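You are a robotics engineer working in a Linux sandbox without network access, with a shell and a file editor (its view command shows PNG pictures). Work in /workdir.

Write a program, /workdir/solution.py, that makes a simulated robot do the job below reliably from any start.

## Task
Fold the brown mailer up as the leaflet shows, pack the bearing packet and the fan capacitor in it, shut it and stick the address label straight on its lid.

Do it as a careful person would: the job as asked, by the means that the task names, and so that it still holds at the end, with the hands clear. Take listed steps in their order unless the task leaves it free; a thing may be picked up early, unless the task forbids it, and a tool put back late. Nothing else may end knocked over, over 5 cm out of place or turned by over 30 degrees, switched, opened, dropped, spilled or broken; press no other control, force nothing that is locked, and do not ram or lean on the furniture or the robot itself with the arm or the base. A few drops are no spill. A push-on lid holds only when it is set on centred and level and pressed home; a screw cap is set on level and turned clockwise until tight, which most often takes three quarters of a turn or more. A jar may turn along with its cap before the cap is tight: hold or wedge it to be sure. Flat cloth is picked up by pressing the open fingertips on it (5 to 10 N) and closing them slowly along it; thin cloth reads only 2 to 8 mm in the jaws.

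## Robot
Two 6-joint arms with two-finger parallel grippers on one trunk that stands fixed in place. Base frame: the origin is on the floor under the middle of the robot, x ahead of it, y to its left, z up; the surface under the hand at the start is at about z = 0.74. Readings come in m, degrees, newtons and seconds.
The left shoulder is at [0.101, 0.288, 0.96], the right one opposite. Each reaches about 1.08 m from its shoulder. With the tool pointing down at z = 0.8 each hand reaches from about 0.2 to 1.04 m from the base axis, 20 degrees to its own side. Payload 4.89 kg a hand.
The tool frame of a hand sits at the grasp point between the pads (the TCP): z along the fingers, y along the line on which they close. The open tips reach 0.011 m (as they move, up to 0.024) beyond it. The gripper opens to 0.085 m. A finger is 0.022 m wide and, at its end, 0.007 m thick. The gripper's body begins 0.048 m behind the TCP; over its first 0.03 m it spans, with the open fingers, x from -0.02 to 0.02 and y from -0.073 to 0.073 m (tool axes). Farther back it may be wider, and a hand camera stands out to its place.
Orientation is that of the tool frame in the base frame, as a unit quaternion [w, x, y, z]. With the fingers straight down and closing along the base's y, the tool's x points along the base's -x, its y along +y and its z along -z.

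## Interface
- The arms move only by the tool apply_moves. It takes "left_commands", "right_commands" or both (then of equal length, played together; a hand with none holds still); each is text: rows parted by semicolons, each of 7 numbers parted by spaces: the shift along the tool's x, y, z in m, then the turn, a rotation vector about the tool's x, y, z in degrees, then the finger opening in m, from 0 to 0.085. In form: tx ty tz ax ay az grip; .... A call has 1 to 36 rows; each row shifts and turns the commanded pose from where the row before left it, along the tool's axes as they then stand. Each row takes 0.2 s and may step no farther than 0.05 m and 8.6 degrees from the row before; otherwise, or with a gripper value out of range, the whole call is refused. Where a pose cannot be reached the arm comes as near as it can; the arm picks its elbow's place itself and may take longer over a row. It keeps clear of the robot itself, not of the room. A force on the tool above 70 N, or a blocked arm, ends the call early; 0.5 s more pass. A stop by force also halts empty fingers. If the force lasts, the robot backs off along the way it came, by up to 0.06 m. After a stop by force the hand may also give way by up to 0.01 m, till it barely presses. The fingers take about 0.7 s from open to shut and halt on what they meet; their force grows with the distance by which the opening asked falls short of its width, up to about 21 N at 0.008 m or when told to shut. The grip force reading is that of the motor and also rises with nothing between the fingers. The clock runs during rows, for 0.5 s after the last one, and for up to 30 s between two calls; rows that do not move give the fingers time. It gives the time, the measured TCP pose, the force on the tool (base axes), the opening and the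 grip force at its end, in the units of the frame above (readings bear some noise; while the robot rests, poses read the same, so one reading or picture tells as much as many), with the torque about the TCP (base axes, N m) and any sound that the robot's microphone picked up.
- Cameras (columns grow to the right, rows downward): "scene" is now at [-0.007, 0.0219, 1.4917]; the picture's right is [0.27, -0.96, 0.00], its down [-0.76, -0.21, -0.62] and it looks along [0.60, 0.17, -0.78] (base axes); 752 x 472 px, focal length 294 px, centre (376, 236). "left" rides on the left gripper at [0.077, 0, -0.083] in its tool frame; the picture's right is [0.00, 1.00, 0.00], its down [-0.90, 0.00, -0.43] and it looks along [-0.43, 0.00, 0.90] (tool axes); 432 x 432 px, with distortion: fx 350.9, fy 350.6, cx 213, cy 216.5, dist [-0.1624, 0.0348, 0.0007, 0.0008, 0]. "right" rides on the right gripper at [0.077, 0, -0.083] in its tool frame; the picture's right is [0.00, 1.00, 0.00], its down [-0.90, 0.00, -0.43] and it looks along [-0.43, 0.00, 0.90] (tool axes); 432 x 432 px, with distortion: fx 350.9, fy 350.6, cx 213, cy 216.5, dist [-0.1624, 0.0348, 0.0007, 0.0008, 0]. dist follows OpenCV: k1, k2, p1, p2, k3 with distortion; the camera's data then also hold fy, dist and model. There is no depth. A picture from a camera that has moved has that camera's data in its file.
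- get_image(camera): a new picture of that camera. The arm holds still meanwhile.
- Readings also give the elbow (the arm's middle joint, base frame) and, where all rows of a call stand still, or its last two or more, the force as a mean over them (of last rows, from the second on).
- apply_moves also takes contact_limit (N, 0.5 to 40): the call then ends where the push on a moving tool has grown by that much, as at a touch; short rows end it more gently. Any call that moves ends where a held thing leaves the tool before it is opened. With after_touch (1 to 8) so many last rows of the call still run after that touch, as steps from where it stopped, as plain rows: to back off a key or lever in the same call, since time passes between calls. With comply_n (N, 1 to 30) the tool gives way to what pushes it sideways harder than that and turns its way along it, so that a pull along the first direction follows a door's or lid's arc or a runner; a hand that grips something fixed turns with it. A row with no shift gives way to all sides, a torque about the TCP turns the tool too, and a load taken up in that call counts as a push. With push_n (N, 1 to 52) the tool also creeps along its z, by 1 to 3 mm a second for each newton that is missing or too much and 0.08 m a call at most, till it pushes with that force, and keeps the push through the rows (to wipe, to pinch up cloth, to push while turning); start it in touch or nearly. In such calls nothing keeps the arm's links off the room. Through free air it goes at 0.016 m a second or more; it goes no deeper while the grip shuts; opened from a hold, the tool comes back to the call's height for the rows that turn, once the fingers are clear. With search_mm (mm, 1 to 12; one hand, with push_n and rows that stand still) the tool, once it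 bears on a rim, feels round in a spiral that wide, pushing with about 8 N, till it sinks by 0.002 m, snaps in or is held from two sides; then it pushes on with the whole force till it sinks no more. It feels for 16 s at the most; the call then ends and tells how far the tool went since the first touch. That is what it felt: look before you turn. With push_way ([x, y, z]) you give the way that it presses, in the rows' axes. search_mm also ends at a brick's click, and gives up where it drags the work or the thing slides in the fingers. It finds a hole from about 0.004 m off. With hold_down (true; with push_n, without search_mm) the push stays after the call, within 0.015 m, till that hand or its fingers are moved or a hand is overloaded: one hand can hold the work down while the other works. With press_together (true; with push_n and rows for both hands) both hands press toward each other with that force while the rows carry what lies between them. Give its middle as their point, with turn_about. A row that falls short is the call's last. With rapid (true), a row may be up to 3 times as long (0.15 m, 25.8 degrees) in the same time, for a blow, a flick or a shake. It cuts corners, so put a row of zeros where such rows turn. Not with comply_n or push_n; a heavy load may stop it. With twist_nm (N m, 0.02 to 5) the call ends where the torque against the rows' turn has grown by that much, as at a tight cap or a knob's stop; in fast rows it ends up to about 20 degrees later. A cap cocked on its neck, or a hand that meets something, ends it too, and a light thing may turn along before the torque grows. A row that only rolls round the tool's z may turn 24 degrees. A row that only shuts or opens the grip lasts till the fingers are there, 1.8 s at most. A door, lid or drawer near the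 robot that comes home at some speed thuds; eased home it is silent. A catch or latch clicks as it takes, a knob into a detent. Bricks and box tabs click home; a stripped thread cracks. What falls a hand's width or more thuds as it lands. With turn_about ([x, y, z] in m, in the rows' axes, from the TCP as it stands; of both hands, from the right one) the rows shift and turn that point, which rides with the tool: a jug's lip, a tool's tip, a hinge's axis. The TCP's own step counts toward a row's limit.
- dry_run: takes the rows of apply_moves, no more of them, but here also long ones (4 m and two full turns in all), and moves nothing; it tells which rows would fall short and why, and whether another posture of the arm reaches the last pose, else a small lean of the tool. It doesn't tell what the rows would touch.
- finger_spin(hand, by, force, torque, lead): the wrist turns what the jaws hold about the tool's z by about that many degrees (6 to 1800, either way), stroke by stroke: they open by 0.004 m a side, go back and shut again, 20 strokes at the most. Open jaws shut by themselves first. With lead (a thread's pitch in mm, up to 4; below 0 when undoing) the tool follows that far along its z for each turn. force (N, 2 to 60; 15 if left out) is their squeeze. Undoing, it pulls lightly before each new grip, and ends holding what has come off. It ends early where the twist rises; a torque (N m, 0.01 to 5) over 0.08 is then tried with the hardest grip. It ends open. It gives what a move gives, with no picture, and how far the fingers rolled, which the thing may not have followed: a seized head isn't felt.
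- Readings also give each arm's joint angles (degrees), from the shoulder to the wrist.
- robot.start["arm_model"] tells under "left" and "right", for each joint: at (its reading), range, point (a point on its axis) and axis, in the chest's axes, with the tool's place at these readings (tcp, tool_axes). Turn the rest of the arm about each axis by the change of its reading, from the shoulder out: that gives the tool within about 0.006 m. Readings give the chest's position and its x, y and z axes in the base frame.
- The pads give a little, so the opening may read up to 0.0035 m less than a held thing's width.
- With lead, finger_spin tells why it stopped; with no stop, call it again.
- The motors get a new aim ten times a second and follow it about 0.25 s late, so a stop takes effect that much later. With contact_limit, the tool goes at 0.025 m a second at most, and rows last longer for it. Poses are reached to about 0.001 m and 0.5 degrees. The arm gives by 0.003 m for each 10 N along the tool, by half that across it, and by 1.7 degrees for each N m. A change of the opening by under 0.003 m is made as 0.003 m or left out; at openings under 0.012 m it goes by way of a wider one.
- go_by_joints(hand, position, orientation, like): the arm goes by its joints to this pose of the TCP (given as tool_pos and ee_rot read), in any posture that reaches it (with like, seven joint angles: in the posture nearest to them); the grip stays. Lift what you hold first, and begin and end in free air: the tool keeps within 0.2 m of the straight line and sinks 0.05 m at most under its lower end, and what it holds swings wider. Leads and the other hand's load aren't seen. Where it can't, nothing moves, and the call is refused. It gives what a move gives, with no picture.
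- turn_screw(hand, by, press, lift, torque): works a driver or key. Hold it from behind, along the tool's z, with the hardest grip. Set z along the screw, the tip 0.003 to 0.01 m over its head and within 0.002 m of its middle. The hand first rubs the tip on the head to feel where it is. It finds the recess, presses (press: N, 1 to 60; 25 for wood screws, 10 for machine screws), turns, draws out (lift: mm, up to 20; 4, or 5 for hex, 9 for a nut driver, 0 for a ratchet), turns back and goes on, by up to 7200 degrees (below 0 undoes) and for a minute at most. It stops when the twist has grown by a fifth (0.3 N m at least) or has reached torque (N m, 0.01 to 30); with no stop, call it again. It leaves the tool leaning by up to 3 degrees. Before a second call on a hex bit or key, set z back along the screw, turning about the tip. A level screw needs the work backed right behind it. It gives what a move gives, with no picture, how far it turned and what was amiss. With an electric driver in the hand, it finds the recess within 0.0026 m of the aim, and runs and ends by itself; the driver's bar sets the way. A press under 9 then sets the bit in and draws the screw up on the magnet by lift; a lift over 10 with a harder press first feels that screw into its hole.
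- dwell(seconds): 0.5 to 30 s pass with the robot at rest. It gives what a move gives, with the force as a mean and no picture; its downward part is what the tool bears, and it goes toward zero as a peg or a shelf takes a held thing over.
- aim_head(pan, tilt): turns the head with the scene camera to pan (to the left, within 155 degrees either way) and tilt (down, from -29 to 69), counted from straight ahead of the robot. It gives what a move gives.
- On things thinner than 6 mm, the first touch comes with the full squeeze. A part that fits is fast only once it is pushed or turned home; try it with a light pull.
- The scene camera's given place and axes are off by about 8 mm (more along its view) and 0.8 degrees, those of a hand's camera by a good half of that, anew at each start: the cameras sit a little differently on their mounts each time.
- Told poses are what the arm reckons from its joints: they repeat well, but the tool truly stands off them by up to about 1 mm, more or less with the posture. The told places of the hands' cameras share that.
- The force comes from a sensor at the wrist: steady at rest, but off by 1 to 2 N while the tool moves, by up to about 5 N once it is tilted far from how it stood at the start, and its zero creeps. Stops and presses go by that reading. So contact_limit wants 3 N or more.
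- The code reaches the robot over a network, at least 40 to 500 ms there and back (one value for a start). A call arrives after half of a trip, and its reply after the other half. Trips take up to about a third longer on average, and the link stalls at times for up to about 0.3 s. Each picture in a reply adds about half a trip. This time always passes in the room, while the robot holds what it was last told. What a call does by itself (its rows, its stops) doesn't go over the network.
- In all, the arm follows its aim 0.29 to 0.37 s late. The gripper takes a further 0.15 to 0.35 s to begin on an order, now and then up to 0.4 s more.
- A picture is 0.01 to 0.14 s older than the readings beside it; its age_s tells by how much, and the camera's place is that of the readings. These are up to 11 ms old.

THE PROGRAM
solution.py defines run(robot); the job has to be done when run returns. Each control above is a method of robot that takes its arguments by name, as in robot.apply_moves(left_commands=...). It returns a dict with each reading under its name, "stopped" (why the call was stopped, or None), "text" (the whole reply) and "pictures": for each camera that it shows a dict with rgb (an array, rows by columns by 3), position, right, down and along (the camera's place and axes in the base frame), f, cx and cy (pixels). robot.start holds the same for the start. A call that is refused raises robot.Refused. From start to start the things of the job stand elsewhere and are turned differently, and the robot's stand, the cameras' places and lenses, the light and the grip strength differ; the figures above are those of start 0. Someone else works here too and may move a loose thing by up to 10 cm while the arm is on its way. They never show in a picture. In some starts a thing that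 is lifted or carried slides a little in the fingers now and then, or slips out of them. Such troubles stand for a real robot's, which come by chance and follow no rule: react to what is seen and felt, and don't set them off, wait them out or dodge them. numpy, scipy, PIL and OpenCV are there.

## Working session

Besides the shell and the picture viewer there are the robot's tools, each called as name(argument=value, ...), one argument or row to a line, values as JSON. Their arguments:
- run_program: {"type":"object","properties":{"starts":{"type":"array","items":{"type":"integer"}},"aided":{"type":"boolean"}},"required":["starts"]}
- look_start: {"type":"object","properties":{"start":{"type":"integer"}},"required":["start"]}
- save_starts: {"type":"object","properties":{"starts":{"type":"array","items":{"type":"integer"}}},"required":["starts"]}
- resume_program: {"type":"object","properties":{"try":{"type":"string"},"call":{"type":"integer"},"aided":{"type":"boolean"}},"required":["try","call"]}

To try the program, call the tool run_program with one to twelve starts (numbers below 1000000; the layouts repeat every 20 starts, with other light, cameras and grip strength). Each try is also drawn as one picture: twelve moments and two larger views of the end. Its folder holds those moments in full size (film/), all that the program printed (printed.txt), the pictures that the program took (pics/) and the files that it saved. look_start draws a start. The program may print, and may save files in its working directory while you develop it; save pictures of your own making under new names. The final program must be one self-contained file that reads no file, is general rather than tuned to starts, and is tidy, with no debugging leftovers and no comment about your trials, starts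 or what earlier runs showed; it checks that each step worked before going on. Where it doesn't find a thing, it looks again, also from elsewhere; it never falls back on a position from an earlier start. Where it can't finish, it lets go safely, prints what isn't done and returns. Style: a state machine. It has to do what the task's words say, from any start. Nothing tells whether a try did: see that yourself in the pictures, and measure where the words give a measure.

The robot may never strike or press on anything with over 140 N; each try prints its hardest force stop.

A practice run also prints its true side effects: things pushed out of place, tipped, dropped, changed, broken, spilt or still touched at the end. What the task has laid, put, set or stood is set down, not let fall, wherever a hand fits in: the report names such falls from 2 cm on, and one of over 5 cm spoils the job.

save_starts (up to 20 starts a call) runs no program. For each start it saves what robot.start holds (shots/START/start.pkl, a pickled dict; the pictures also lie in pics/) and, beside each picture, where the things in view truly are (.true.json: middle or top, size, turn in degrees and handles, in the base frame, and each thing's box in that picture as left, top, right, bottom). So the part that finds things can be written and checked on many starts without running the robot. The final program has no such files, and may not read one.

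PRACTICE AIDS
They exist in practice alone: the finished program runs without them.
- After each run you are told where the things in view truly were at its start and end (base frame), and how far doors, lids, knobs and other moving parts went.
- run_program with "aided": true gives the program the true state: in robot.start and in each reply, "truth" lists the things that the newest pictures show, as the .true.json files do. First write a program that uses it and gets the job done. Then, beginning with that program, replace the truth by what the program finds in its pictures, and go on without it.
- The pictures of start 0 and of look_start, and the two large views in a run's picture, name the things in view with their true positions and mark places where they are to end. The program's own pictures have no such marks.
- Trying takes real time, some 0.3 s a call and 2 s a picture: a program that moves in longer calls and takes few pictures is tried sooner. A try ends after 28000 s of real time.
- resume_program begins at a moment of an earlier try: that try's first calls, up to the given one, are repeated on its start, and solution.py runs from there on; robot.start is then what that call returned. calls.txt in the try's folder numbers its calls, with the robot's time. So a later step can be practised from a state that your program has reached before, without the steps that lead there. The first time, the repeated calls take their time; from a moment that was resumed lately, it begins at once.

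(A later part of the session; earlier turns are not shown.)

run_program(
  starts=[180,181,184,188,189,190,192,193,195,196,197,198],
)

```text
start 180: the program ran to its end; ended at 865 s after 401 calls; force stops 0; side effects: none; picture: runs/120_start180/film.png
truly, at the start (base frame, m): brown mailer middle [0.49, 0.082, 0.741], turned -89.0 degrees; bearing packet middle [0.679, 0.474, 0.749], turned 154.0 degrees; brown mailer inside top [0.494, 0.082, 0.743], turned -89.0 degrees; fan capacitor middle [0.579, 0.408, 0.749], turned 7.0 degrees; address label middle [0.745, -0.122, 0.81], turned -117.0 degrees; brown mailer right back ear middle [0.583, -0.04, 0.741], turned to 0.0 degrees (shut 90.0, open 0.0); brown mailer right outer wall middle [0.492, -0.048, 0.741], turned to 0.0 degrees (shut 90.0, open 0.0); brown mailer right wall top middle [0.492, -0.083, 0.741], turned to 0.0 degrees (shut 90.0, open 0.0); brown mailer right inner wall middle [0.492, -0.117, 0.741], turned to 0.0 degrees (shut 90.0, open 0.0); brown mailer right lid wing middle [0.677, -0.027, 0.741], turned to 0.0 degrees (shut 90.0, open 0.0); brown mailer back wall middle [0.584, 0.083, 0.741], turned to -0.0 degrees (shut 90.0, open 0.0); brown mailer right front ear middle [0.4, -0.041, 0.741], turned to -0.0 degrees (shut 90.0, open 0.0); brown mailer lid middle [0.675, 0.084, 0.741], turned to -0.0 degrees (shut 90.0, open 0.0); brown mailer front wall middle [0.398, 0.081, 0.741], turned to 0.0 degrees (shut 90.0, open 0.0); brown mailer left inner wall middle [0.488, 0.281, 0.741], turned to 0.0 degrees (shut 90.0, open 0.0); label feeder middle [0.794, -0.147, 0.792], turned -117.0 degrees
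truly, at the end (base frame, m): address label middle [0.548, 0.117, 0.804], turned -90.0 degrees; brown mailer left wall top middle [0.551, 0.233, 0.805], turned to 82.9 degrees (shut 90.0, open 0.0); brown mailer left outer wall middle [0.551, 0.237, 0.773], turned to 89.6 degrees (shut 90.0, open 0.0); brown mailer left inner wall middle [0.551, 0.23, 0.774], turned to 96.5 degrees (shut 90.0, open 0.0); brown mailer left lid wing middle [0.552, 0.226, 0.779], turned to 89.0 degrees (shut 90.0, open 0.0)
truly, parts that move: brown mailer right back ear turns from 90 (shut) to 0 (open) degrees: 0 at the start, -34.3 to 143.7 on the way, 89.6 at the end; brown mailer right outer wall turns from 90 (shut) to 0 (open) degrees: 0 at the start, -0.2 to 90.4 on the way, 89.6 at the end; brown mailer right wall top turns from 90 (shut) to 0 (open) degrees: 0 at the start, 0 to 98.4 on the way, 83.6 at the end; brown mailer right inner wall turns from 90 (shut) to 0 (open) degrees: 0 at the start, 0 to 107.7 on the way, 95.8 at the end; brown mailer right lid wing turns from 90 (shut) to 0 (open) degrees: 0 at the start, 0 to 95.2 on the way, 89 at the end; brown mailer back wall turns from 90 (shut) to 0 (open) degrees: -0 at the start, -0.5 to 149.7 on the way, 90.8 at the end; brown mailer right front ear turns from 90 (shut) to 0 (open) degrees: -0 at the start, -36.2 to 142.8 on the way, 89.5 at the end; brown mailer lid turns from 90 (shut) to 0 (open) degrees: -0 at the start, -0 to 91.4 on the way, 91.4 at the end
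pack: the fan capacitor is not in the fingers

start 181: the program ran to its end; ended at 898 s after 420 calls; force stops 1, the hardest at 70 N; side effects: none; picture: runs/120_start181/film.png
truly, at the start (base frame, m): brown mailer middle [0.728, 0.023, 0.741], turned 26.0 degrees; bearing packet middle [0.544, 0.485, 0.749], turned 132.0 degrees; brown mailer inside top [0.727, 0.027, 0.743], turned 26.0 degrees; fan capacitor middle [0.737, 0.407, 0.749], turned -172.0 degrees; address label middle [0.585, -0.279, 0.81], turned -124.0 degrees; brown mailer left inner wall middle [0.55, -0.065, 0.741], turned to 0.0 degrees (shut 90.0, open 0.0); brown mailer left wall top middle [0.581, -0.05, 0.741], turned to 0.0 degrees (shut 90.0, open 0.0); brown mailer left front ear middle [0.659, -0.113, 0.741], turned to -0.0 degrees (shut 90.0, open 0.0); brown mailer left outer wall middle [0.612, -0.034, 0.741], turned to 0.0 degrees (shut 90.0, open 0.0); label feeder middle [0.63, -0.31, 0.792], turned -124.0 degrees; brown mailer left back ear middle [0.578, 0.051, 0.741], turned to 0.0 degrees (shut 90.0, open 0.0); brown mailer tuck flap middle [0.608, 0.267, 0.741], turned to -0.0 degrees (shut 90.0, open 0.0); brown mailer front wall middle [0.77, -0.06, 0.741], turned to 0.0 degrees (shut 90.0, open 0.0); brown mailer right lid wing middle [0.745, 0.239, 0.741], turned to 0.0 degrees (shut 90.0, open 0.0); brown mailer left lid wing middle [0.547, 0.141, 0.741], turned to 0.0 degrees (shut 90.0, open 0.0); brown mailer lid middle [0.647, 0.189, 0.741], turned to -0.0 degrees (shut 90.0, open 0.0)
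truly, at the end (base frame, m): address label middle [0.546, 0.067, 0.804], turned -91.0 degrees; label feeder middle [0.63, -0.31, 0.792], turned -124.0 degrees; brown mailer left wall top middle [0.549, 0.185, 0.805], turned to 82.6 degrees (shut 90.0, open 0.0); brown mailer left outer wall middle [0.549, 0.189, 0.773], turned to 89.6 degrees (shut 90.0, open 0.0); brown mailer left inner wall middle [0.549, 0.182, 0.774], turned to 96.8 degrees (shut 90.0, open 0.0); brown mailer left lid wing middle [0.55, 0.178, 0.779], turned to 89.0 degrees (shut 90.0, open 0.0)
truly, parts that move: brown mailer left inner wall turns from 90 (shut) to 0 (open) degrees: 0 at the start, 0 to 108.4 on the way, 96.8 at the end; brown mailer left wall top turns from 90 (shut) to 0 (open) degrees: 0 at the start, 0 to 98.2 on the way, 82.6 at the end; brown mailer left front ear turns from 90 (shut) to 0 (open) degrees: -0 at the start, -35.4 to 144.6 on the way, 89.5 at the end; brown mailer left outer wall turns from 90 (shut) to 0 (open) degrees: 0 at the start, 0 to 90.4 on the way, 89.6 at the end; brown mailer left back ear turns from 90 (shut) to 0 (open) degrees: 0 at the start, -34.3 to 142.3 on the way, 89.6 at the end; brown mailer tuck flap turns from 90 (shut) to 0 (open) degrees: -0 at the start, -0 to 107.7 on the way, 88.1 at the end; brown mailer front wall turns from 90 (shut) to 0 (open) degrees: 0 at the start, -0.6 to 148.7 on the way, 89.4 at the end; brown mailer right lid wing turns from 90 (shut) to 0 (open) degrees: 0 at the start, 0 to 96.1 on the way, 89 at the end

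start 184: the program ran to its end; ended at 800 s after 395 calls; force stops 0; side effects: none; picture: runs/120_start184/film.png
truly, at the start (base frame, m): brown mailer middle [0.741, 0.093, 0.741], turned -165.0 degrees; bearing packet middle [0.665, 0.408, 0.749], turned -1.0 degrees; brown mailer inside top [0.742, 0.089, 0.743], turned -165.0 degrees; fan capacitor middle [0.781, 0.328, 0.749], turned 121.0 degrees; address label middle [0.806, -0.261, 0.81], turned -127.0 degrees; brown mailer right lid wing middle [0.683, -0.115, 0.741], turned to 0.0 degrees (shut 90.0, open 0.0); brown mailer right back ear middle [0.647, -0.028, 0.741], turned to 0.0 degrees (shut 90.0, open 0.0); brown mailer right inner wall middle [0.548, 0.041, 0.741], turned to -0.0 degrees (shut 90.0, open 0.0); brown mailer right front ear middle [0.598, 0.149, 0.741], turned to -0.0 degrees (shut 90.0, open 0.0); brown mailer right wall top middle [0.581, 0.05, 0.741], turned to 0.0 degrees (shut 90.0, open 0.0); brown mailer front wall middle [0.716, 0.182, 0.741], turned to 0.0 degrees (shut 90.0, open 0.0); brown mailer right outer wall middle [0.615, 0.059, 0.741], turned to -0.0 degrees (shut 90.0, open 0.0); brown mailer lid middle [0.789, -0.085, 0.741], turned to -0.0 degrees (shut 90.0, open 0.0); brown mailer back wall middle [0.765, 0.003, 0.741], turned to -0.0 degrees (shut 90.0, open 0.0); brown mailer left front ear middle [0.834, 0.214, 0.741], turned to -0.0 degrees (shut 90.0, open 0.0); brown mailer tuck flap middle [0.812, -0.17, 0.741], turned to -0.0 degrees (shut 90.0, open 0.0)
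truly, at the end (base frame, m): address label middle [0.64, 0.067, 0.804], turned -89.0 degrees; brown mailer left wall top middle [0.64, 0.186, 0.805], turned to 82.3 degrees (shut 90.0, open 0.0)
truly, parts that move: brown mailer right lid wing turns from 90 (shut) to 0 (open) degrees: 0 at the start, 0 to 95.4 on the way, 89 at the end; brown mailer right back ear turns from 90 (shut) to 0 (open) degrees: 0 at the start, -28 to 141.4 on the way, 89.6 at the end; brown mailer right inner wall turns from 90 (shut) to 0 (open) degrees: -0 at the start, -0 to 99 on the way, 95 at the end; brown mailer right front ear turns from 90 (shut) to 0 (open) degrees: -0 at the start, -36.6 to 142.4 on the way, 89.5 at the end; brown mailer right wall top turns from 90 (shut) to 0 (open) degrees: 0 at the start, 0 to 98.6 on the way, 84.3 at the end; brown mailer front wall turns from 90 (shut) to 0 (open) degrees: 0 at the start, -0.7 to 149 on the way, 89.4 at the end; brown mailer right outer wall turns from 90 (shut) to 0 (open) degrees: -0 at the start, -0.2 to 90.2 on the way, 89.6 at the end; brown mailer lid turns from 90 (shut) to 0 (open) degrees: -0 at the start, -0 to 91.4 on the way, 91.4 at the end

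start 188: the program ran to its end; ended at 1126 s after 431 calls; force stops 0; side effects: none; picture: runs/120_start188/film.png
truly, at the start (base frame, m): brown mailer middle [0.635, 0.062, 0.741], turned -103.0 degrees; bearing packet middle [0.93, 0.15, 0.749], turned -27.0 degrees; brown mailer inside top [0.638, 0.062, 0.743], turned -103.0 degrees; fan capacitor middle [0.868, 0.31, 0.749], turned -43.0 degrees; address label middle [0.825, -0.233, 0.81], turned -87.0 degrees; brown mailer right inner wall middle [0.59, -0.132, 0.741], turned to 0.0 degrees (shut 90.0, open 0.0); brown mailer left front ear middle [0.572, 0.202, 0.741], turned to -0.0 degrees (shut 90.0, open 0.0); brown mailer right wall top middle [0.598, -0.098, 0.741], turned to 0.0 degrees (shut 90.0, open 0.0); brown mailer left inner wall middle [0.679, 0.257, 0.741], turned to 0.0 degrees (shut 90.0, open 0.0); brown mailer right outer wall middle [0.606, -0.064, 0.741], turned to 0.0 degrees (shut 90.0, open 0.0); brown mailer left wall top middle [0.671, 0.223, 0.741], turned to 0.0 degrees (shut 90.0, open 0.0); brown mailer left outer wall middle [0.664, 0.189, 0.741], turned to 0.0 degrees (shut 90.0, open 0.0); brown mailer right front ear middle [0.518, -0.036, 0.741], turned to -0.0 degrees (shut 90.0, open 0.0); brown mailer right back ear middle [0.697, -0.077, 0.741], turned to 0.0 degrees (shut 90.0, open 0.0); brown mailer front wall middle [0.544, 0.083, 0.741], turned to 0.0 degrees (shut 90.0, open 0.0); brown mailer right lid wing middle [0.791, -0.086, 0.741], turned to 0.0 degrees (shut 90.0, open 0.0)
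truly, at the end (base frame, m): address label middle [0.59, 0.066, 0.804], turned -91.0 degrees; brown mailer left wall top middle [0.592, 0.183, 0.805], turned to 81.9 degrees (shut 90.0, open 0.0); brown mailer left outer wall middle [0.592, 0.187, 0.773], turned to 89.6 degrees (shut 90.0, open 0.0); brown mailer left inner wall middle [0.592, 0.18, 0.774], turned to 97.4 degrees (shut 90.0, open 0.0); brown mailer left lid wing middle [0.592, 0.176, 0.779], turned to 89.0 degrees (shut 90.0, open 0.0)
truly, parts that move: brown mailer right inner wall turns from 90 (shut) to 0 (open) degrees: 0 at the start, 0 to 103.9 on the way, 96 at the end; brown mailer left front ear turns from 90 (shut) to 0 (open) degrees: -0 at the start, -30.1 to 144 on the way, 89.5 at the end; brown mailer right wall top turns from 90 (shut) to 0 (open) degrees: 0 at the start, 0 to 98.8 on the way, 83.4 at the end; brown mailer left inner wall turns from 90 (shut) to 0 (open) degrees: 0 at the start, 0 to 108.7 on the way, 97.4 at the end; brown mailer right outer wall turns from 90 (shut) to 0 (open) degrees: 0 at the start, -0.2 to 90.4 on the way, 89.6 at the end; brown mailer left wall top turns from 90 (shut) to 0 (open) degrees: 0 at the start, 0 to 97.8 on the way, 81.9 at the end; brown mailer left outer wall turns from 90 (shut) to 0 (open) degrees: 0 at the start, 0 to 90.4 on the way, 89.6 at the end; brown mailer right front ear turns from 90 (shut) to 0 (open) degrees: -0 at the start, -30.1 to 143.7 on the way, 89.5 at the end
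bring_to_edge: the bearing packet is not in the fingers

start 189: the program ran to its end; ended at 947 s after 437 calls; force stops 0; side effects: none; picture: runs/120_start189/film.png
truly, at the start (base frame, m): brown mailer middle [0.722, -0.057, 0.741], turned -56.0 degrees; bearing packet middle [0.668, 0.227, 0.749], turned 20.0 degrees; brown mailer inside top [0.725, -0.055, 0.743], turned -56.0 degrees; fan capacitor middle [0.869, 0.235, 0.749], turned -149.0 degrees; address label middle [0.711, -0.475, 0.81], turned -80.0 degrees; brown mailer left inner wall middle [0.61, 0.108, 0.741], turned to 0.0 degrees (shut 90.0, open 0.0); brown mailer left wall top middle [0.63, 0.08, 0.741], turned to 0.0 degrees (shut 90.0, open 0.0); brown mailer left back ear middle [0.729, 0.096, 0.741], turned to 0.0 degrees (shut 90.0, open 0.0); brown mailer left lid wing middle [0.814, 0.139, 0.741], turned to 0.0 degrees (shut 90.0, open 0.0); brown mailer right front ear middle [0.715, -0.21, 0.741], turned to -0.0 degrees (shut 90.0, open 0.0); brown mailer left outer wall middle [0.649, 0.051, 0.741], turned to 0.0 degrees (shut 90.0, open 0.0); label feeder middle [0.766, -0.466, 0.792], turned -80.0 degrees; brown mailer front wall middle [0.645, -0.109, 0.741], turned to 0.0 degrees (shut 90.0, open 0.0); brown mailer left front ear middle [0.577, -0.007, 0.741], turned to -0.0 degrees (shut 90.0, open 0.0); brown mailer right outer wall middle [0.795, -0.164, 0.741], turned to 0.0 degrees (shut 90.0, open 0.0); brown mailer right wall top middle [0.814, -0.193, 0.741], turned to 0.0 degrees (shut 90.0, open 0.0)
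truly, at the end (base frame, m): address label middle [0.641, 0.064, 0.804], turned -90.0 degrees; label feeder middle [0.766, -0.466, 0.792], turned -80.0 degrees; brown mailer left wall top middle [0.642, 0.182, 0.805], turned to 82.2 degrees (shut 90.0, open 0.0)
truly, parts that move: brown mailer left inner wall turns from 90 (shut) to 0 (open) degrees: 0 at the start, 0 to 109.3 on the way, 97.1 at the end; brown mailer left wall top turns from 90 (shut) to 0 (open) degrees: 0 at the start, 0 to 97.5 on the way, 82.2 at the end; brown mailer left back ear turns from 90 (shut) to 0 (open) degrees: 0 at the start, -31.1 to 141.6 on the way, 89.6 at the end; brown mailer left lid wing turns from 90 (shut) to 0 (open) degrees: 0 at the start, 0 to 93.8 on the way, 89 at the end; brown mailer right front ear turns from 90 (shut) to 0 (open) degrees: -0 at the start, -32.6 to 143.2 on the way, 89.5 at the end; brown mailer left outer wall turns from 90 (shut) to 0 (open) degrees: 0 at the start, 0 to 90.4 on the way, 89.6 at the end; brown mailer front wall turns from 90 (shut) to 0 (open) degrees: 0 at the start, -1.3 to 148.1 on the way, 89.4 at the end; brown mailer left front ear turns from 90 (shut) to 0 (open) degrees: -0 at the start, -32.6 to 144.7 on the way, 89.5 at the end
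pack: the bearing packet is not in the fingers

start 190: the program ran to its end; ended at 955 s after 451 calls; force stops 0; side effects: none; picture: runs/120_start190/film.png
truly, at the start (base frame, m): brown mailer middle [0.713, 0.056, 0.741], turned -124.0 degrees; bearing packet middle [0.62, 0.395, 0.749], turned 1.0 degrees; brown mailer inside top [0.717, 0.054, 0.743], turned -124.0 degrees; fan capacitor middle [0.784, 0.376, 0.749], turned 58.0 degrees; address label middle [0.882, -0.254, 0.81], turned -64.0 degrees; brown mailer right inner wall middle [0.601, -0.108, 0.741], turned to 0.0 degrees (shut 90.0, open 0.0); brown mailer right wall top middle [0.62, -0.08, 0.741], turned to 0.0 degrees (shut 90.0, open 0.0); brown mailer right outer wall middle [0.64, -0.051, 0.741], turned to 0.0 degrees (shut 90.0, open 0.0); brown mailer right front ear middle [0.569, 0.007, 0.741], turned to -0.0 degrees (shut 90.0, open 0.0); brown mailer right back ear middle [0.72, -0.097, 0.741], turned to 0.0 degrees (shut 90.0, open 0.0); brown mailer front wall middle [0.637, 0.108, 0.741], turned to 0.0 degrees (shut 90.0, open 0.0); brown mailer right lid wing middle [0.804, -0.14, 0.741], turned to 0.0 degrees (shut 90.0, open 0.0); brown mailer back wall middle [0.79, 0.004, 0.741], turned to -0.0 degrees (shut 90.0, open 0.0); brown mailer left front ear middle [0.707, 0.209, 0.741], turned to -0.0 degrees (shut 90.0, open 0.0); brown mailer lid middle [0.866, -0.048, 0.741], turned to -0.0 degrees (shut 90.0, open 0.0); brown mailer left inner wall middle [0.826, 0.221, 0.741], turned to 0.0 degrees (shut 90.0, open 0.0)
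truly, at the end (base frame, m): address label middle [0.644, 0.067, 0.804], turned -90.0 degrees; brown mailer left wall top middle [0.644, 0.185, 0.805], turned to 83.1 degrees (shut 90.0, open 0.0)
truly, parts that move: brown mailer right inner wall turns from 90 (shut) to 0 (open) degrees: 0 at the start, -0.1 to 110.4 on the way, 96.6 at the end; brown mailer right wall top turns from 90 (shut) to 0 (open) degrees: 0 at the start, -0.1 to 99.6 on the way, 82.8 at the end; brown mailer right outer wall turns from 90 (shut) to 0 (open) degrees: 0 at the start, -0.2 to 90.4 on the way, 89.6 at the end; brown mailer right front ear turns from 90 (shut) to 0 (open) degrees: -0 at the start, -30.4 to 144.9 on the way, 89.5 at the end; brown mailer right back ear turns from 90 (shut) to 0 (open) degrees: 0 at the start, -29.6 to 144.1 on the way, 89.6 at the end; brown mailer front wall turns from 90 (shut) to 0 (open) degrees: 0 at the start, -1 to 147.6 on the way, 89.4 at the end; brown mailer right lid wing turns from 90 (shut) to 0 (open) degrees: 0 at the start, 0 to 94.7 on the way, 89 at the end; brown mailer back wall turns from 90 (shut) to 0 (open) degrees: -0 at the start, -0.4 to 148.6 on the way, 90.8 at the end
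pack: the fan capacitor is not in the fingers
pack: the fan capacitor is not in the fingers

start 192: the program ran to its end; ended at 870 s after 424 calls; force stops 1, the hardest at 70 N; side effects: none; picture: runs/120_start192/film.png
truly, at the start (base frame, m): brown mailer middle [0.654, 0.074, 0.741], turned 127.0 degrees; bearing packet middle [0.764, 0.315, 0.749], turned 51.0 degrees; brown mailer inside top [0.651, 0.072, 0.743], turned 127.0 degrees; fan capacitor middle [0.621, 0.412, 0.749], turned -149.0 degrees; address label middle [0.601, -0.286, 0.81], turned -82.0 degrees; brown mailer left lid wing middle [0.571, -0.125, 0.741], turned to 0.0 degrees (shut 90.0, open 0.0); brown mailer lid middle [0.506, -0.036, 0.741], turned to -0.0 degrees (shut 90.0, open 0.0); brown mailer left back ear middle [0.654, -0.079, 0.741], turned to 0.0 degrees (shut 90.0, open 0.0); brown mailer tuck flap middle [0.436, -0.089, 0.741], turned to -0.0 degrees (shut 90.0, open 0.0); label feeder middle [0.656, -0.278, 0.792], turned -82.0 degrees; brown mailer back wall middle [0.579, 0.018, 0.741], turned to -0.0 degrees (shut 90.0, open 0.0); brown mailer right inner wall middle [0.535, 0.234, 0.741], turned to 0.0 degrees (shut 90.0, open 0.0); brown mailer right front ear middle [0.655, 0.227, 0.741], turned to -0.0 degrees (shut 90.0, open 0.0); brown mailer right lid wing middle [0.44, 0.052, 0.741], turned to 0.0 degrees (shut 90.0, open 0.0); brown mailer right wall top middle [0.556, 0.206, 0.741], turned to 0.0 degrees (shut 90.0, open 0.0); brown mailer left outer wall middle [0.732, -0.03, 0.741], turned to 0.0 degrees (shut 90.0, open 0.0)
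truly, at the end (base frame, m): address label middle [0.549, 0.061, 0.804], turned -90.0 degrees; label feeder middle [0.656, -0.278, 0.792], turned -82.0 degrees; brown mailer left wall top middle [0.553, 0.179, 0.805], turned to 82.4 degrees (shut 90.0, open 0.0); brown mailer left outer wall middle [0.553, 0.183, 0.773], turned to 89.6 degrees (shut 90.0, open 0.0); brown mailer left inner wall middle [0.554, 0.176, 0.774], turned to 96.9 degrees (shut 90.0, open 0.0); brown mailer left lid wing middle [0.554, 0.172, 0.779], turned to 89.0 degrees (shut 90.0, open 0.0)
truly, parts that move: brown mailer left lid wing turns from 90 (shut) to 0 (open) degrees: 0 at the start, 0 to 93.6 on the way, 89 at the end; brown mailer lid turns from 90 (shut) to 0 (open) degrees: -0 at the start, -0 to 91.5 on the way, 91.5 at the end; brown mailer left back ear turns from 90 (shut) to 0 (open) degrees: 0 at the start, -30.7 to 145.5 on the way, 89.6 at the end; brown mailer tuck flap turns from 90 (shut) to 0 (open) degrees: -0 at the start, -0 to 107.4 on the way, 88.1 at the end; brown mailer back wall turns from 90 (shut) to 0 (open) degrees: -0 at the start, -0.4 to 148.8 on the way, 90.7 at the end; brown mailer right inner wall turns from 90 (shut) to 0 (open) degrees: 0 at the start, 0 to 100.8 on the way, 95.5 at the end; brown mailer right front ear turns from 90 (shut) to 0 (open) degrees: -0 at the start, -37.2 to 142.1 on the way, 89.5 at the end; brown mailer right lid wing turns from 90 (shut) to 0 (open) degrees: 0 at the start, 0 to 95.9 on the way, 89 at the end

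start 193: the program ran to its end; ended at 943 s after 427 calls; force stops 0; side effects: none; picture: runs/120_start193/film.png
truly, at the start (base frame, m): brown mailer middle [0.624, 0.017, 0.741], turned -64.0 degrees; bearing packet middle [0.633, 0.322, 0.749], turned -167.0 degrees; brown mailer inside top [0.628, 0.019, 0.743], turned -64.0 degrees; fan capacitor middle [0.78, 0.321, 0.749], turned 145.0 degrees; address label middle [0.737, -0.273, 0.81], turned -60.0 degrees; label feeder middle [0.785, -0.245, 0.792], turned -60.0 degrees; brown mailer right inner wall middle [0.711, -0.162, 0.741], turned to 0.0 degrees (shut 90.0, open 0.0); brown mailer right wall top middle [0.696, -0.131, 0.741], turned to 0.0 degrees (shut 90.0, open 0.0); brown mailer right outer wall middle [0.681, -0.1, 0.741], turned to 0.0 degrees (shut 90.0, open 0.0); brown mailer right front ear middle [0.595, -0.133, 0.741], turned to -0.0 degrees (shut 90.0, open 0.0); brown mailer right back ear middle [0.76, -0.053, 0.741], turned to 0.0 degrees (shut 90.0, open 0.0); brown mailer front wall middle [0.541, -0.023, 0.741], turned to 0.0 degrees (shut 90.0, open 0.0); brown mailer right lid wing middle [0.839, -0.002, 0.741], turned to 0.0 degrees (shut 90.0, open 0.0); brown mailer back wall middle [0.708, 0.058, 0.741], turned to -0.0 degrees (shut 90.0, open 0.0); brown mailer left inner wall middle [0.538, 0.197, 0.741], turned to 0.0 degrees (shut 90.0, open 0.0); brown mailer left lid wing middle [0.743, 0.197, 0.741], turned to 0.0 degrees (shut 90.0, open 0.0)
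truly, at the end (base frame, m): address label middle [0.589, 0.061, 0.804], turned -90.0 degrees; brown mailer left wall top middle [0.59, 0.178, 0.805], turned to 83.4 degrees (shut 90.0, open 0.0); brown mailer left outer wall middle [0.59, 0.181, 0.773], turned to 89.6 degrees (shut 90.0, open 0.0)
truly, parts that move: brown mailer right inner wall turns from 90 (shut) to 0 (open) degrees: 0 at the start, 0 to 109.6 on the way, 96.8 at the end; brown mailer right wall top turns from 90 (shut) to 0 (open) degrees: 0 at the start, 0 to 98.7 on the way, 82.6 at the end; brown mailer right outer wall turns from 90 (shut) to 0 (open) degrees: 0 at the start, -0.2 to 90.4 on the way, 89.6 at the end; brown mailer right front ear turns from 90 (shut) to 0 (open) degrees: -0 at the start, -31.6 to 145 on the way, 89.5 at the end; brown mailer right back ear turns from 90 (shut) to 0 (open) degrees: 0 at the start, -29.5 to 141.8 on the way, 89.6 at the end; brown mailer front wall turns from 90 (shut) to 0 (open) degrees: 0 at the start, -0.9 to 147.8 on the way, 89.3 at the end; brown mailer right lid wing turns from 90 (shut) to 0 (open) degrees: 0 at the start, 0 to 94.8 on the way, 89 at the end; brown mailer back wall turns from 90 (shut) to 0 (open) degrees: -0 at the start, -0.4 to 148.5 on the way, 91 at the end

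start 195: the program ran to its end; ended at 857 s after 388 calls; force stops 0; side effects: none; picture: runs/120_start195/film.png
truly, at the start (base frame, m): brown mailer middle [0.631, 0.03, 0.741], turned -115.0 degrees; bearing packet middle [0.618, 0.33, 0.749], turned -152.0 degrees; brown mailer inside top [0.634, 0.028, 0.743], turned -115.0 degrees; fan capacitor middle [0.727, 0.376, 0.749], turned 120.0 degrees; address label middle [0.748, -0.281, 0.81], turned -81.0 degrees; brown mailer right inner wall middle [0.546, -0.15, 0.741], turned to 0.0 degrees (shut 90.0, open 0.0); brown mailer right wall top middle [0.561, -0.119, 0.741], turned to 0.0 degrees (shut 90.0, open 0.0); brown mailer right back ear middle [0.662, -0.12, 0.741], turned to 0.0 degrees (shut 90.0, open 0.0); brown mailer right outer wall middle [0.576, -0.088, 0.741], turned to 0.0 degrees (shut 90.0, open 0.0); brown mailer right lid wing middle [0.752, -0.149, 0.741], turned to 0.0 degrees (shut 90.0, open 0.0); brown mailer right front ear middle [0.496, -0.042, 0.741], turned to -0.0 degrees (shut 90.0, open 0.0); brown mailer back wall middle [0.715, -0.009, 0.741], turned to -0.0 degrees (shut 90.0, open 0.0); label feeder middle [0.803, -0.272, 0.792], turned -81.0 degrees; brown mailer lid middle [0.798, -0.048, 0.741], turned to -0.0 degrees (shut 90.0, open 0.0); brown mailer front wall middle [0.547, 0.069, 0.741], turned to 0.0 degrees (shut 90.0, open 0.0); brown mailer tuck flap middle [0.877, -0.085, 0.741], turned to -0.0 degrees (shut 90.0, open 0.0)
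truly, at the end (base frame, m): address label middle [0.592, 0.063, 0.804], turned -91.0 degrees; brown mailer left wall top middle [0.593, 0.182, 0.805], turned to 81.7 degrees (shut 90.0, open 0.0); brown mailer left outer wall middle [0.593, 0.185, 0.773], turned to 89.6 degrees (shut 90.0, open 0.0); brown mailer left inner wall middle [0.593, 0.178, 0.774], turned to 97.6 degrees (shut 90.0, open 0.0); brown mailer left lid wing middle [0.593, 0.174, 0.779], turned to 89.0 degrees (shut 90.0, open 0.0)
truly, parts that move: brown mailer right inner wall turns from 90 (shut) to 0 (open) degrees: 0 at the start, 0 to 109.4 on the way, 97.4 at the end; brown mailer right wall top turns from 90 (shut) to 0 (open) degrees: 0 at the start, 0 to 98.6 on the way, 82 at the end; brown mailer right back ear turns from 90 (shut) to 0 (open) degrees: 0 at the start, -29.6 to 143.2 on the way, 89.6 at the end; brown mailer right outer wall turns from 90 (shut) to 0 (open) degrees: 0 at the start, -0.2 to 90.4 on the way, 89.6 at the end; brown mailer right lid wing turns from 90 (shut) to 0 (open) degrees: 0 at the start, 0 to 94.9 on the way, 89 at the end; brown mailer right front ear turns from 90 (shut) to 0 (open) degrees: -0 at the start, -38.2 to 144.4 on the way, 89.5 at the end; brown mailer back wall turns from 90 (shut) to 0 (open) degrees: -0 at the start, -0.5 to 148.6 on the way, 90.9 at the end; brown mailer lid turns from 90 (shut) to 0 (open) degrees: -0 at the start, -0 to 91.3 on the way, 91.3 at the end

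start 196: the program ran to its end; ended at 866 s after 408 calls; force stops 0; side effects: none; picture: runs/120_start196/film.png
truly, at the start (base frame, m): brown mailer middle [0.718, -0.101, 0.741], turned -97.0 degrees; bearing packet middle [0.605, 0.19, 0.749], turned -152.0 degrees; brown mailer inside top [0.722, -0.102, 0.743], turned -97.0 degrees; fan capacitor middle [0.733, 0.326, 0.749], turned 32.0 degrees; address label middle [0.766, -0.416, 0.81], turned -67.0 degrees; brown mailer right front ear middle [0.613, -0.212, 0.741], turned to -0.0 degrees (shut 90.0, open 0.0); brown mailer right inner wall middle [0.695, -0.299, 0.741], turned to 0.0 degrees (shut 90.0, open 0.0); brown mailer left inner wall middle [0.741, 0.097, 0.741], turned to 0.0 degrees (shut 90.0, open 0.0); brown mailer right wall top middle [0.699, -0.265, 0.741], turned to 0.0 degrees (shut 90.0, open 0.0); brown mailer right outer wall middle [0.703, -0.23, 0.741], turned to 0.0 degrees (shut 90.0, open 0.0); brown mailer left wall top middle [0.737, 0.063, 0.741], turned to 0.0 degrees (shut 90.0, open 0.0); brown mailer left front ear middle [0.641, 0.031, 0.741], turned to -0.0 degrees (shut 90.0, open 0.0); brown mailer left outer wall middle [0.733, 0.028, 0.741], turned to 0.0 degrees (shut 90.0, open 0.0); label feeder middle [0.816, -0.394, 0.792], turned -67.0 degrees; brown mailer front wall middle [0.626, -0.091, 0.741], turned to 0.0 degrees (shut 90.0, open 0.0); brown mailer right back ear middle [0.795, -0.233, 0.741], turned to 0.0 degrees (shut 90.0, open 0.0)
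truly, at the end (base frame, m): address label middle [0.638, 0.064, 0.804], turned -90.0 degrees; brown mailer left wall top middle [0.639, 0.181, 0.805], turned to 81.0 degrees (shut 90.0, open 0.0)
truly, parts that move: brown mailer right front ear turns from 90 (shut) to 0 (open) degrees: -0 at the start, -27.9 to 146.5 on the way, 89.5 at the end; brown mailer right inner wall turns from 90 (shut) to 0 (open) degrees: 0 at the start, 0 to 104.2 on the way, 95.9 at the end; brown mailer left inner wall turns from 90 (shut) to 0 (open) degrees: 0 at the start, 0 to 108.9 on the way, 98.3 at the end; brown mailer right wall top turns from 90 (shut) to 0 (open) degrees: 0 at the start, 0 to 99.8 on the way, 83.4 at the end; brown mailer right outer wall turns from 90 (shut) to 0 (open) degrees: 0 at the start, -0.2 to 90.4 on the way, 89.6 at the end; brown mailer left wall top turns from 90 (shut) to 0 (open) degrees: 0 at the start, 0 to 92.9 on the way, 81 at the end; brown mailer left front ear turns from 90 (shut) to 0 (open) degrees: -0 at the start, -27.9 to 144.4 on the way, 89.5 at the end; brown mailer left outer wall turns from 90 (shut) to 0 (open) degrees: 0 at the start, 0 to 90.4 on the way, 89.6 at the end

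start 197: the program ran to its end; ended at 834 s after 398 calls; force stops 0; side effects: none; picture: runs/120_start197/film.png
truly, at the start (base frame, m): brown mailer middle [0.611, 0.143, 0.741], turned -161.0 degrees; bearing packet middle [0.751, 0.313, 0.749], turned -2.0 degrees; brown mailer inside top [0.612, 0.139, 0.743], turned -161.0 degrees; fan capacitor middle [0.623, 0.372, 0.749], turned 75.0 degrees; address label middle [0.72, -0.216, 0.81], turned -121.0 degrees; brown mailer right lid wing middle [0.568, -0.069, 0.741], turned to 0.0 degrees (shut 90.0, open 0.0); brown mailer right back ear middle [0.526, 0.016, 0.741], turned to 0.0 degrees (shut 90.0, open 0.0); brown mailer lid middle [0.672, -0.031, 0.741], turned to -0.0 degrees (shut 90.0, open 0.0); brown mailer tuck flap middle [0.701, -0.114, 0.741], turned to -0.0 degrees (shut 90.0, open 0.0); brown mailer back wall middle [0.642, 0.055, 0.741], turned to -0.0 degrees (shut 90.0, open 0.0); brown mailer right outer wall middle [0.488, 0.1, 0.741], turned to 0.0 degrees (shut 90.0, open 0.0); brown mailer right wall top middle [0.455, 0.088, 0.741], turned to 0.0 degrees (shut 90.0, open 0.0); brown mailer right inner wall middle [0.423, 0.077, 0.741], turned to 0.0 degrees (shut 90.0, open 0.0); brown mailer left front ear middle [0.695, 0.27, 0.741], turned to -0.0 degrees (shut 90.0, open 0.0); brown mailer front wall middle [0.58, 0.23, 0.741], turned to 0.0 degrees (shut 90.0, open 0.0); brown mailer left lid wing middle [0.776, 0.005, 0.741], turned to 0.0 degrees (shut 90.0, open 0.0)
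truly, at the end (base frame, m): address label middle [0.548, 0.07, 0.804], turned -91.0 degrees; brown mailer left wall top middle [0.549, 0.187, 0.805], turned to 82.2 degrees (shut 90.0, open 0.0); brown mailer left outer wall middle [0.549, 0.19, 0.773], turned to 89.6 degrees (shut 90.0, open 0.0); brown mailer left inner wall middle [0.549, 0.183, 0.774], turned to 97.1 degrees (shut 90.0, open 0.0); brown mailer left lid wing middle [0.55, 0.179, 0.779], turned to 89.0 degrees (shut 90.0, open 0.0)
truly, parts that move: brown mailer right lid wing turns from 90 (shut) to 0 (open) degrees: 0 at the start, 0 to 95.6 on the way, 89 at the end; brown mailer right back ear turns from 90 (shut) to 0 (open) degrees: 0 at the start, -35.5 to 143.6 on the way, 89.6 at the end; brown mailer lid turns from 90 (shut) to 0 (open) degrees: -0 at the start, -0.1 to 91.4 on the way, 91.4 at the end; brown mailer tuck flap turns from 90 (shut) to 0 (open) degrees: -0 at the start, -0 to 108.3 on the way, 88.2 at the end; brown mailer back wall turns from 90 (shut) to 0 (open) degrees: -0 at the start, -0.5 to 150 on the way, 90.9 at the end; brown mailer right outer wall turns from 90 (shut) to 0 (open) degrees: 0 at the start, -0.2 to 90.4 on the way, 89.6 at the end; brown mailer right wall top turns from 90 (shut) to 0 (open) degrees: 0 at the start, 0 to 99.7 on the way, 82.2 at the end; brown mailer right inner wall turns from 90 (shut) to 0 (open) degrees: 0 at the start, 0 to 105.9 on the way, 97.1 at the end

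start 198: the program ran to its end; ended at 806 s after 399 calls; force stops 0; side effects: none; picture: runs/120_start198/film.png
truly, at the start (base frame, m): brown mailer middle [0.614, 0.072, 0.741], turned -123.0 degrees; bearing packet middle [0.538, 0.375, 0.749], turned 17.0 degrees; brown mailer inside top [0.617, 0.069, 0.743], turned -123.0 degrees; fan capacitor middle [0.644, 0.333, 0.749], turned -66.0 degrees; address label middle [0.789, -0.25, 0.81], turned -100.0 degrees; brown mailer right wall top middle [0.524, -0.067, 0.741], turned to 0.0 degrees (shut 90.0, open 0.0); brown mailer right inner wall middle [0.505, -0.096, 0.741], turned to 0.0 degrees (shut 90.0, open 0.0); brown mailer right outer wall middle [0.543, -0.038, 0.741], turned to 0.0 degrees (shut 90.0, open 0.0); brown mailer right back ear middle [0.624, -0.081, 0.741], turned to 0.0 degrees (shut 90.0, open 0.0); brown mailer right front ear middle [0.47, 0.019, 0.741], turned to -0.0 degrees (shut 90.0, open 0.0); brown mailer right lid wing middle [0.709, -0.122, 0.741], turned to 0.0 degrees (shut 90.0, open 0.0); brown mailer left front ear middle [0.603, 0.224, 0.741], turned to -0.0 degrees (shut 90.0, open 0.0); brown mailer back wall middle [0.692, 0.021, 0.741], turned to -0.0 degrees (shut 90.0, open 0.0); brown mailer left inner wall middle [0.722, 0.239, 0.741], turned to 0.0 degrees (shut 90.0, open 0.0); brown mailer left wall top middle [0.703, 0.21, 0.741], turned to 0.0 degrees (shut 90.0, open 0.0); brown mailer front wall middle [0.536, 0.122, 0.741], turned to 0.0 degrees (shut 90.0, open 0.0)
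truly, at the end (base frame, m): address label middle [0.556, 0.069, 0.804], turned -90.0 degrees; brown mailer left wall top middle [0.554, 0.185, 0.805], turned to 82.0 degrees (shut 90.0, open 0.0); brown mailer left outer wall middle [0.554, 0.189, 0.773], turned to 89.6 degrees (shut 90.0, open 0.0); brown mailer left inner wall middle [0.554, 0.182, 0.774], turned to 97.3 degrees (shut 90.0, open 0.0); brown mailer left lid wing middle [0.555, 0.178, 0.779], turned to 89.0 degrees (shut 90.0, open 0.0)
truly, parts that move: brown mailer right wall top turns from 90 (shut) to 0 (open) degrees: 0 at the start, 0 to 98.3 on the way, 81.6 at the end; brown mailer right inner wall turns from 90 (shut) to 0 (open) degrees: 0 at the start, 0 to 109.7 on the way, 97.8 at the end; brown mailer right outer wall turns from 90 (shut) to 0 (open) degrees: 0 at the start, -0.2 to 90.3 on the way, 89.6 at the end; brown mailer right back ear turns from 90 (shut) to 0 (open) degrees: 0 at the start, -30.7 to 145.1 on the way, 89.6 at the end; brown mailer right front ear turns from 90 (shut) to 0 (open) degrees: -0 at the start, -38.5 to 141.9 on the way, 89.5 at the end; brown mailer right lid wing turns from 90 (shut) to 0 (open) degrees: 0 at the start, 0 to 95 on the way, 89 at the end; brown mailer left front ear turns from 90 (shut) to 0 (open) degrees: -0 at the start, -38.5 to 144.6 on the way, 89.5 at the end; brown mailer back wall turns from 90 (shut) to 0 (open) degrees: -0 at the start, -0.5 to 148.8 on the way, 90.8 at the end
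```

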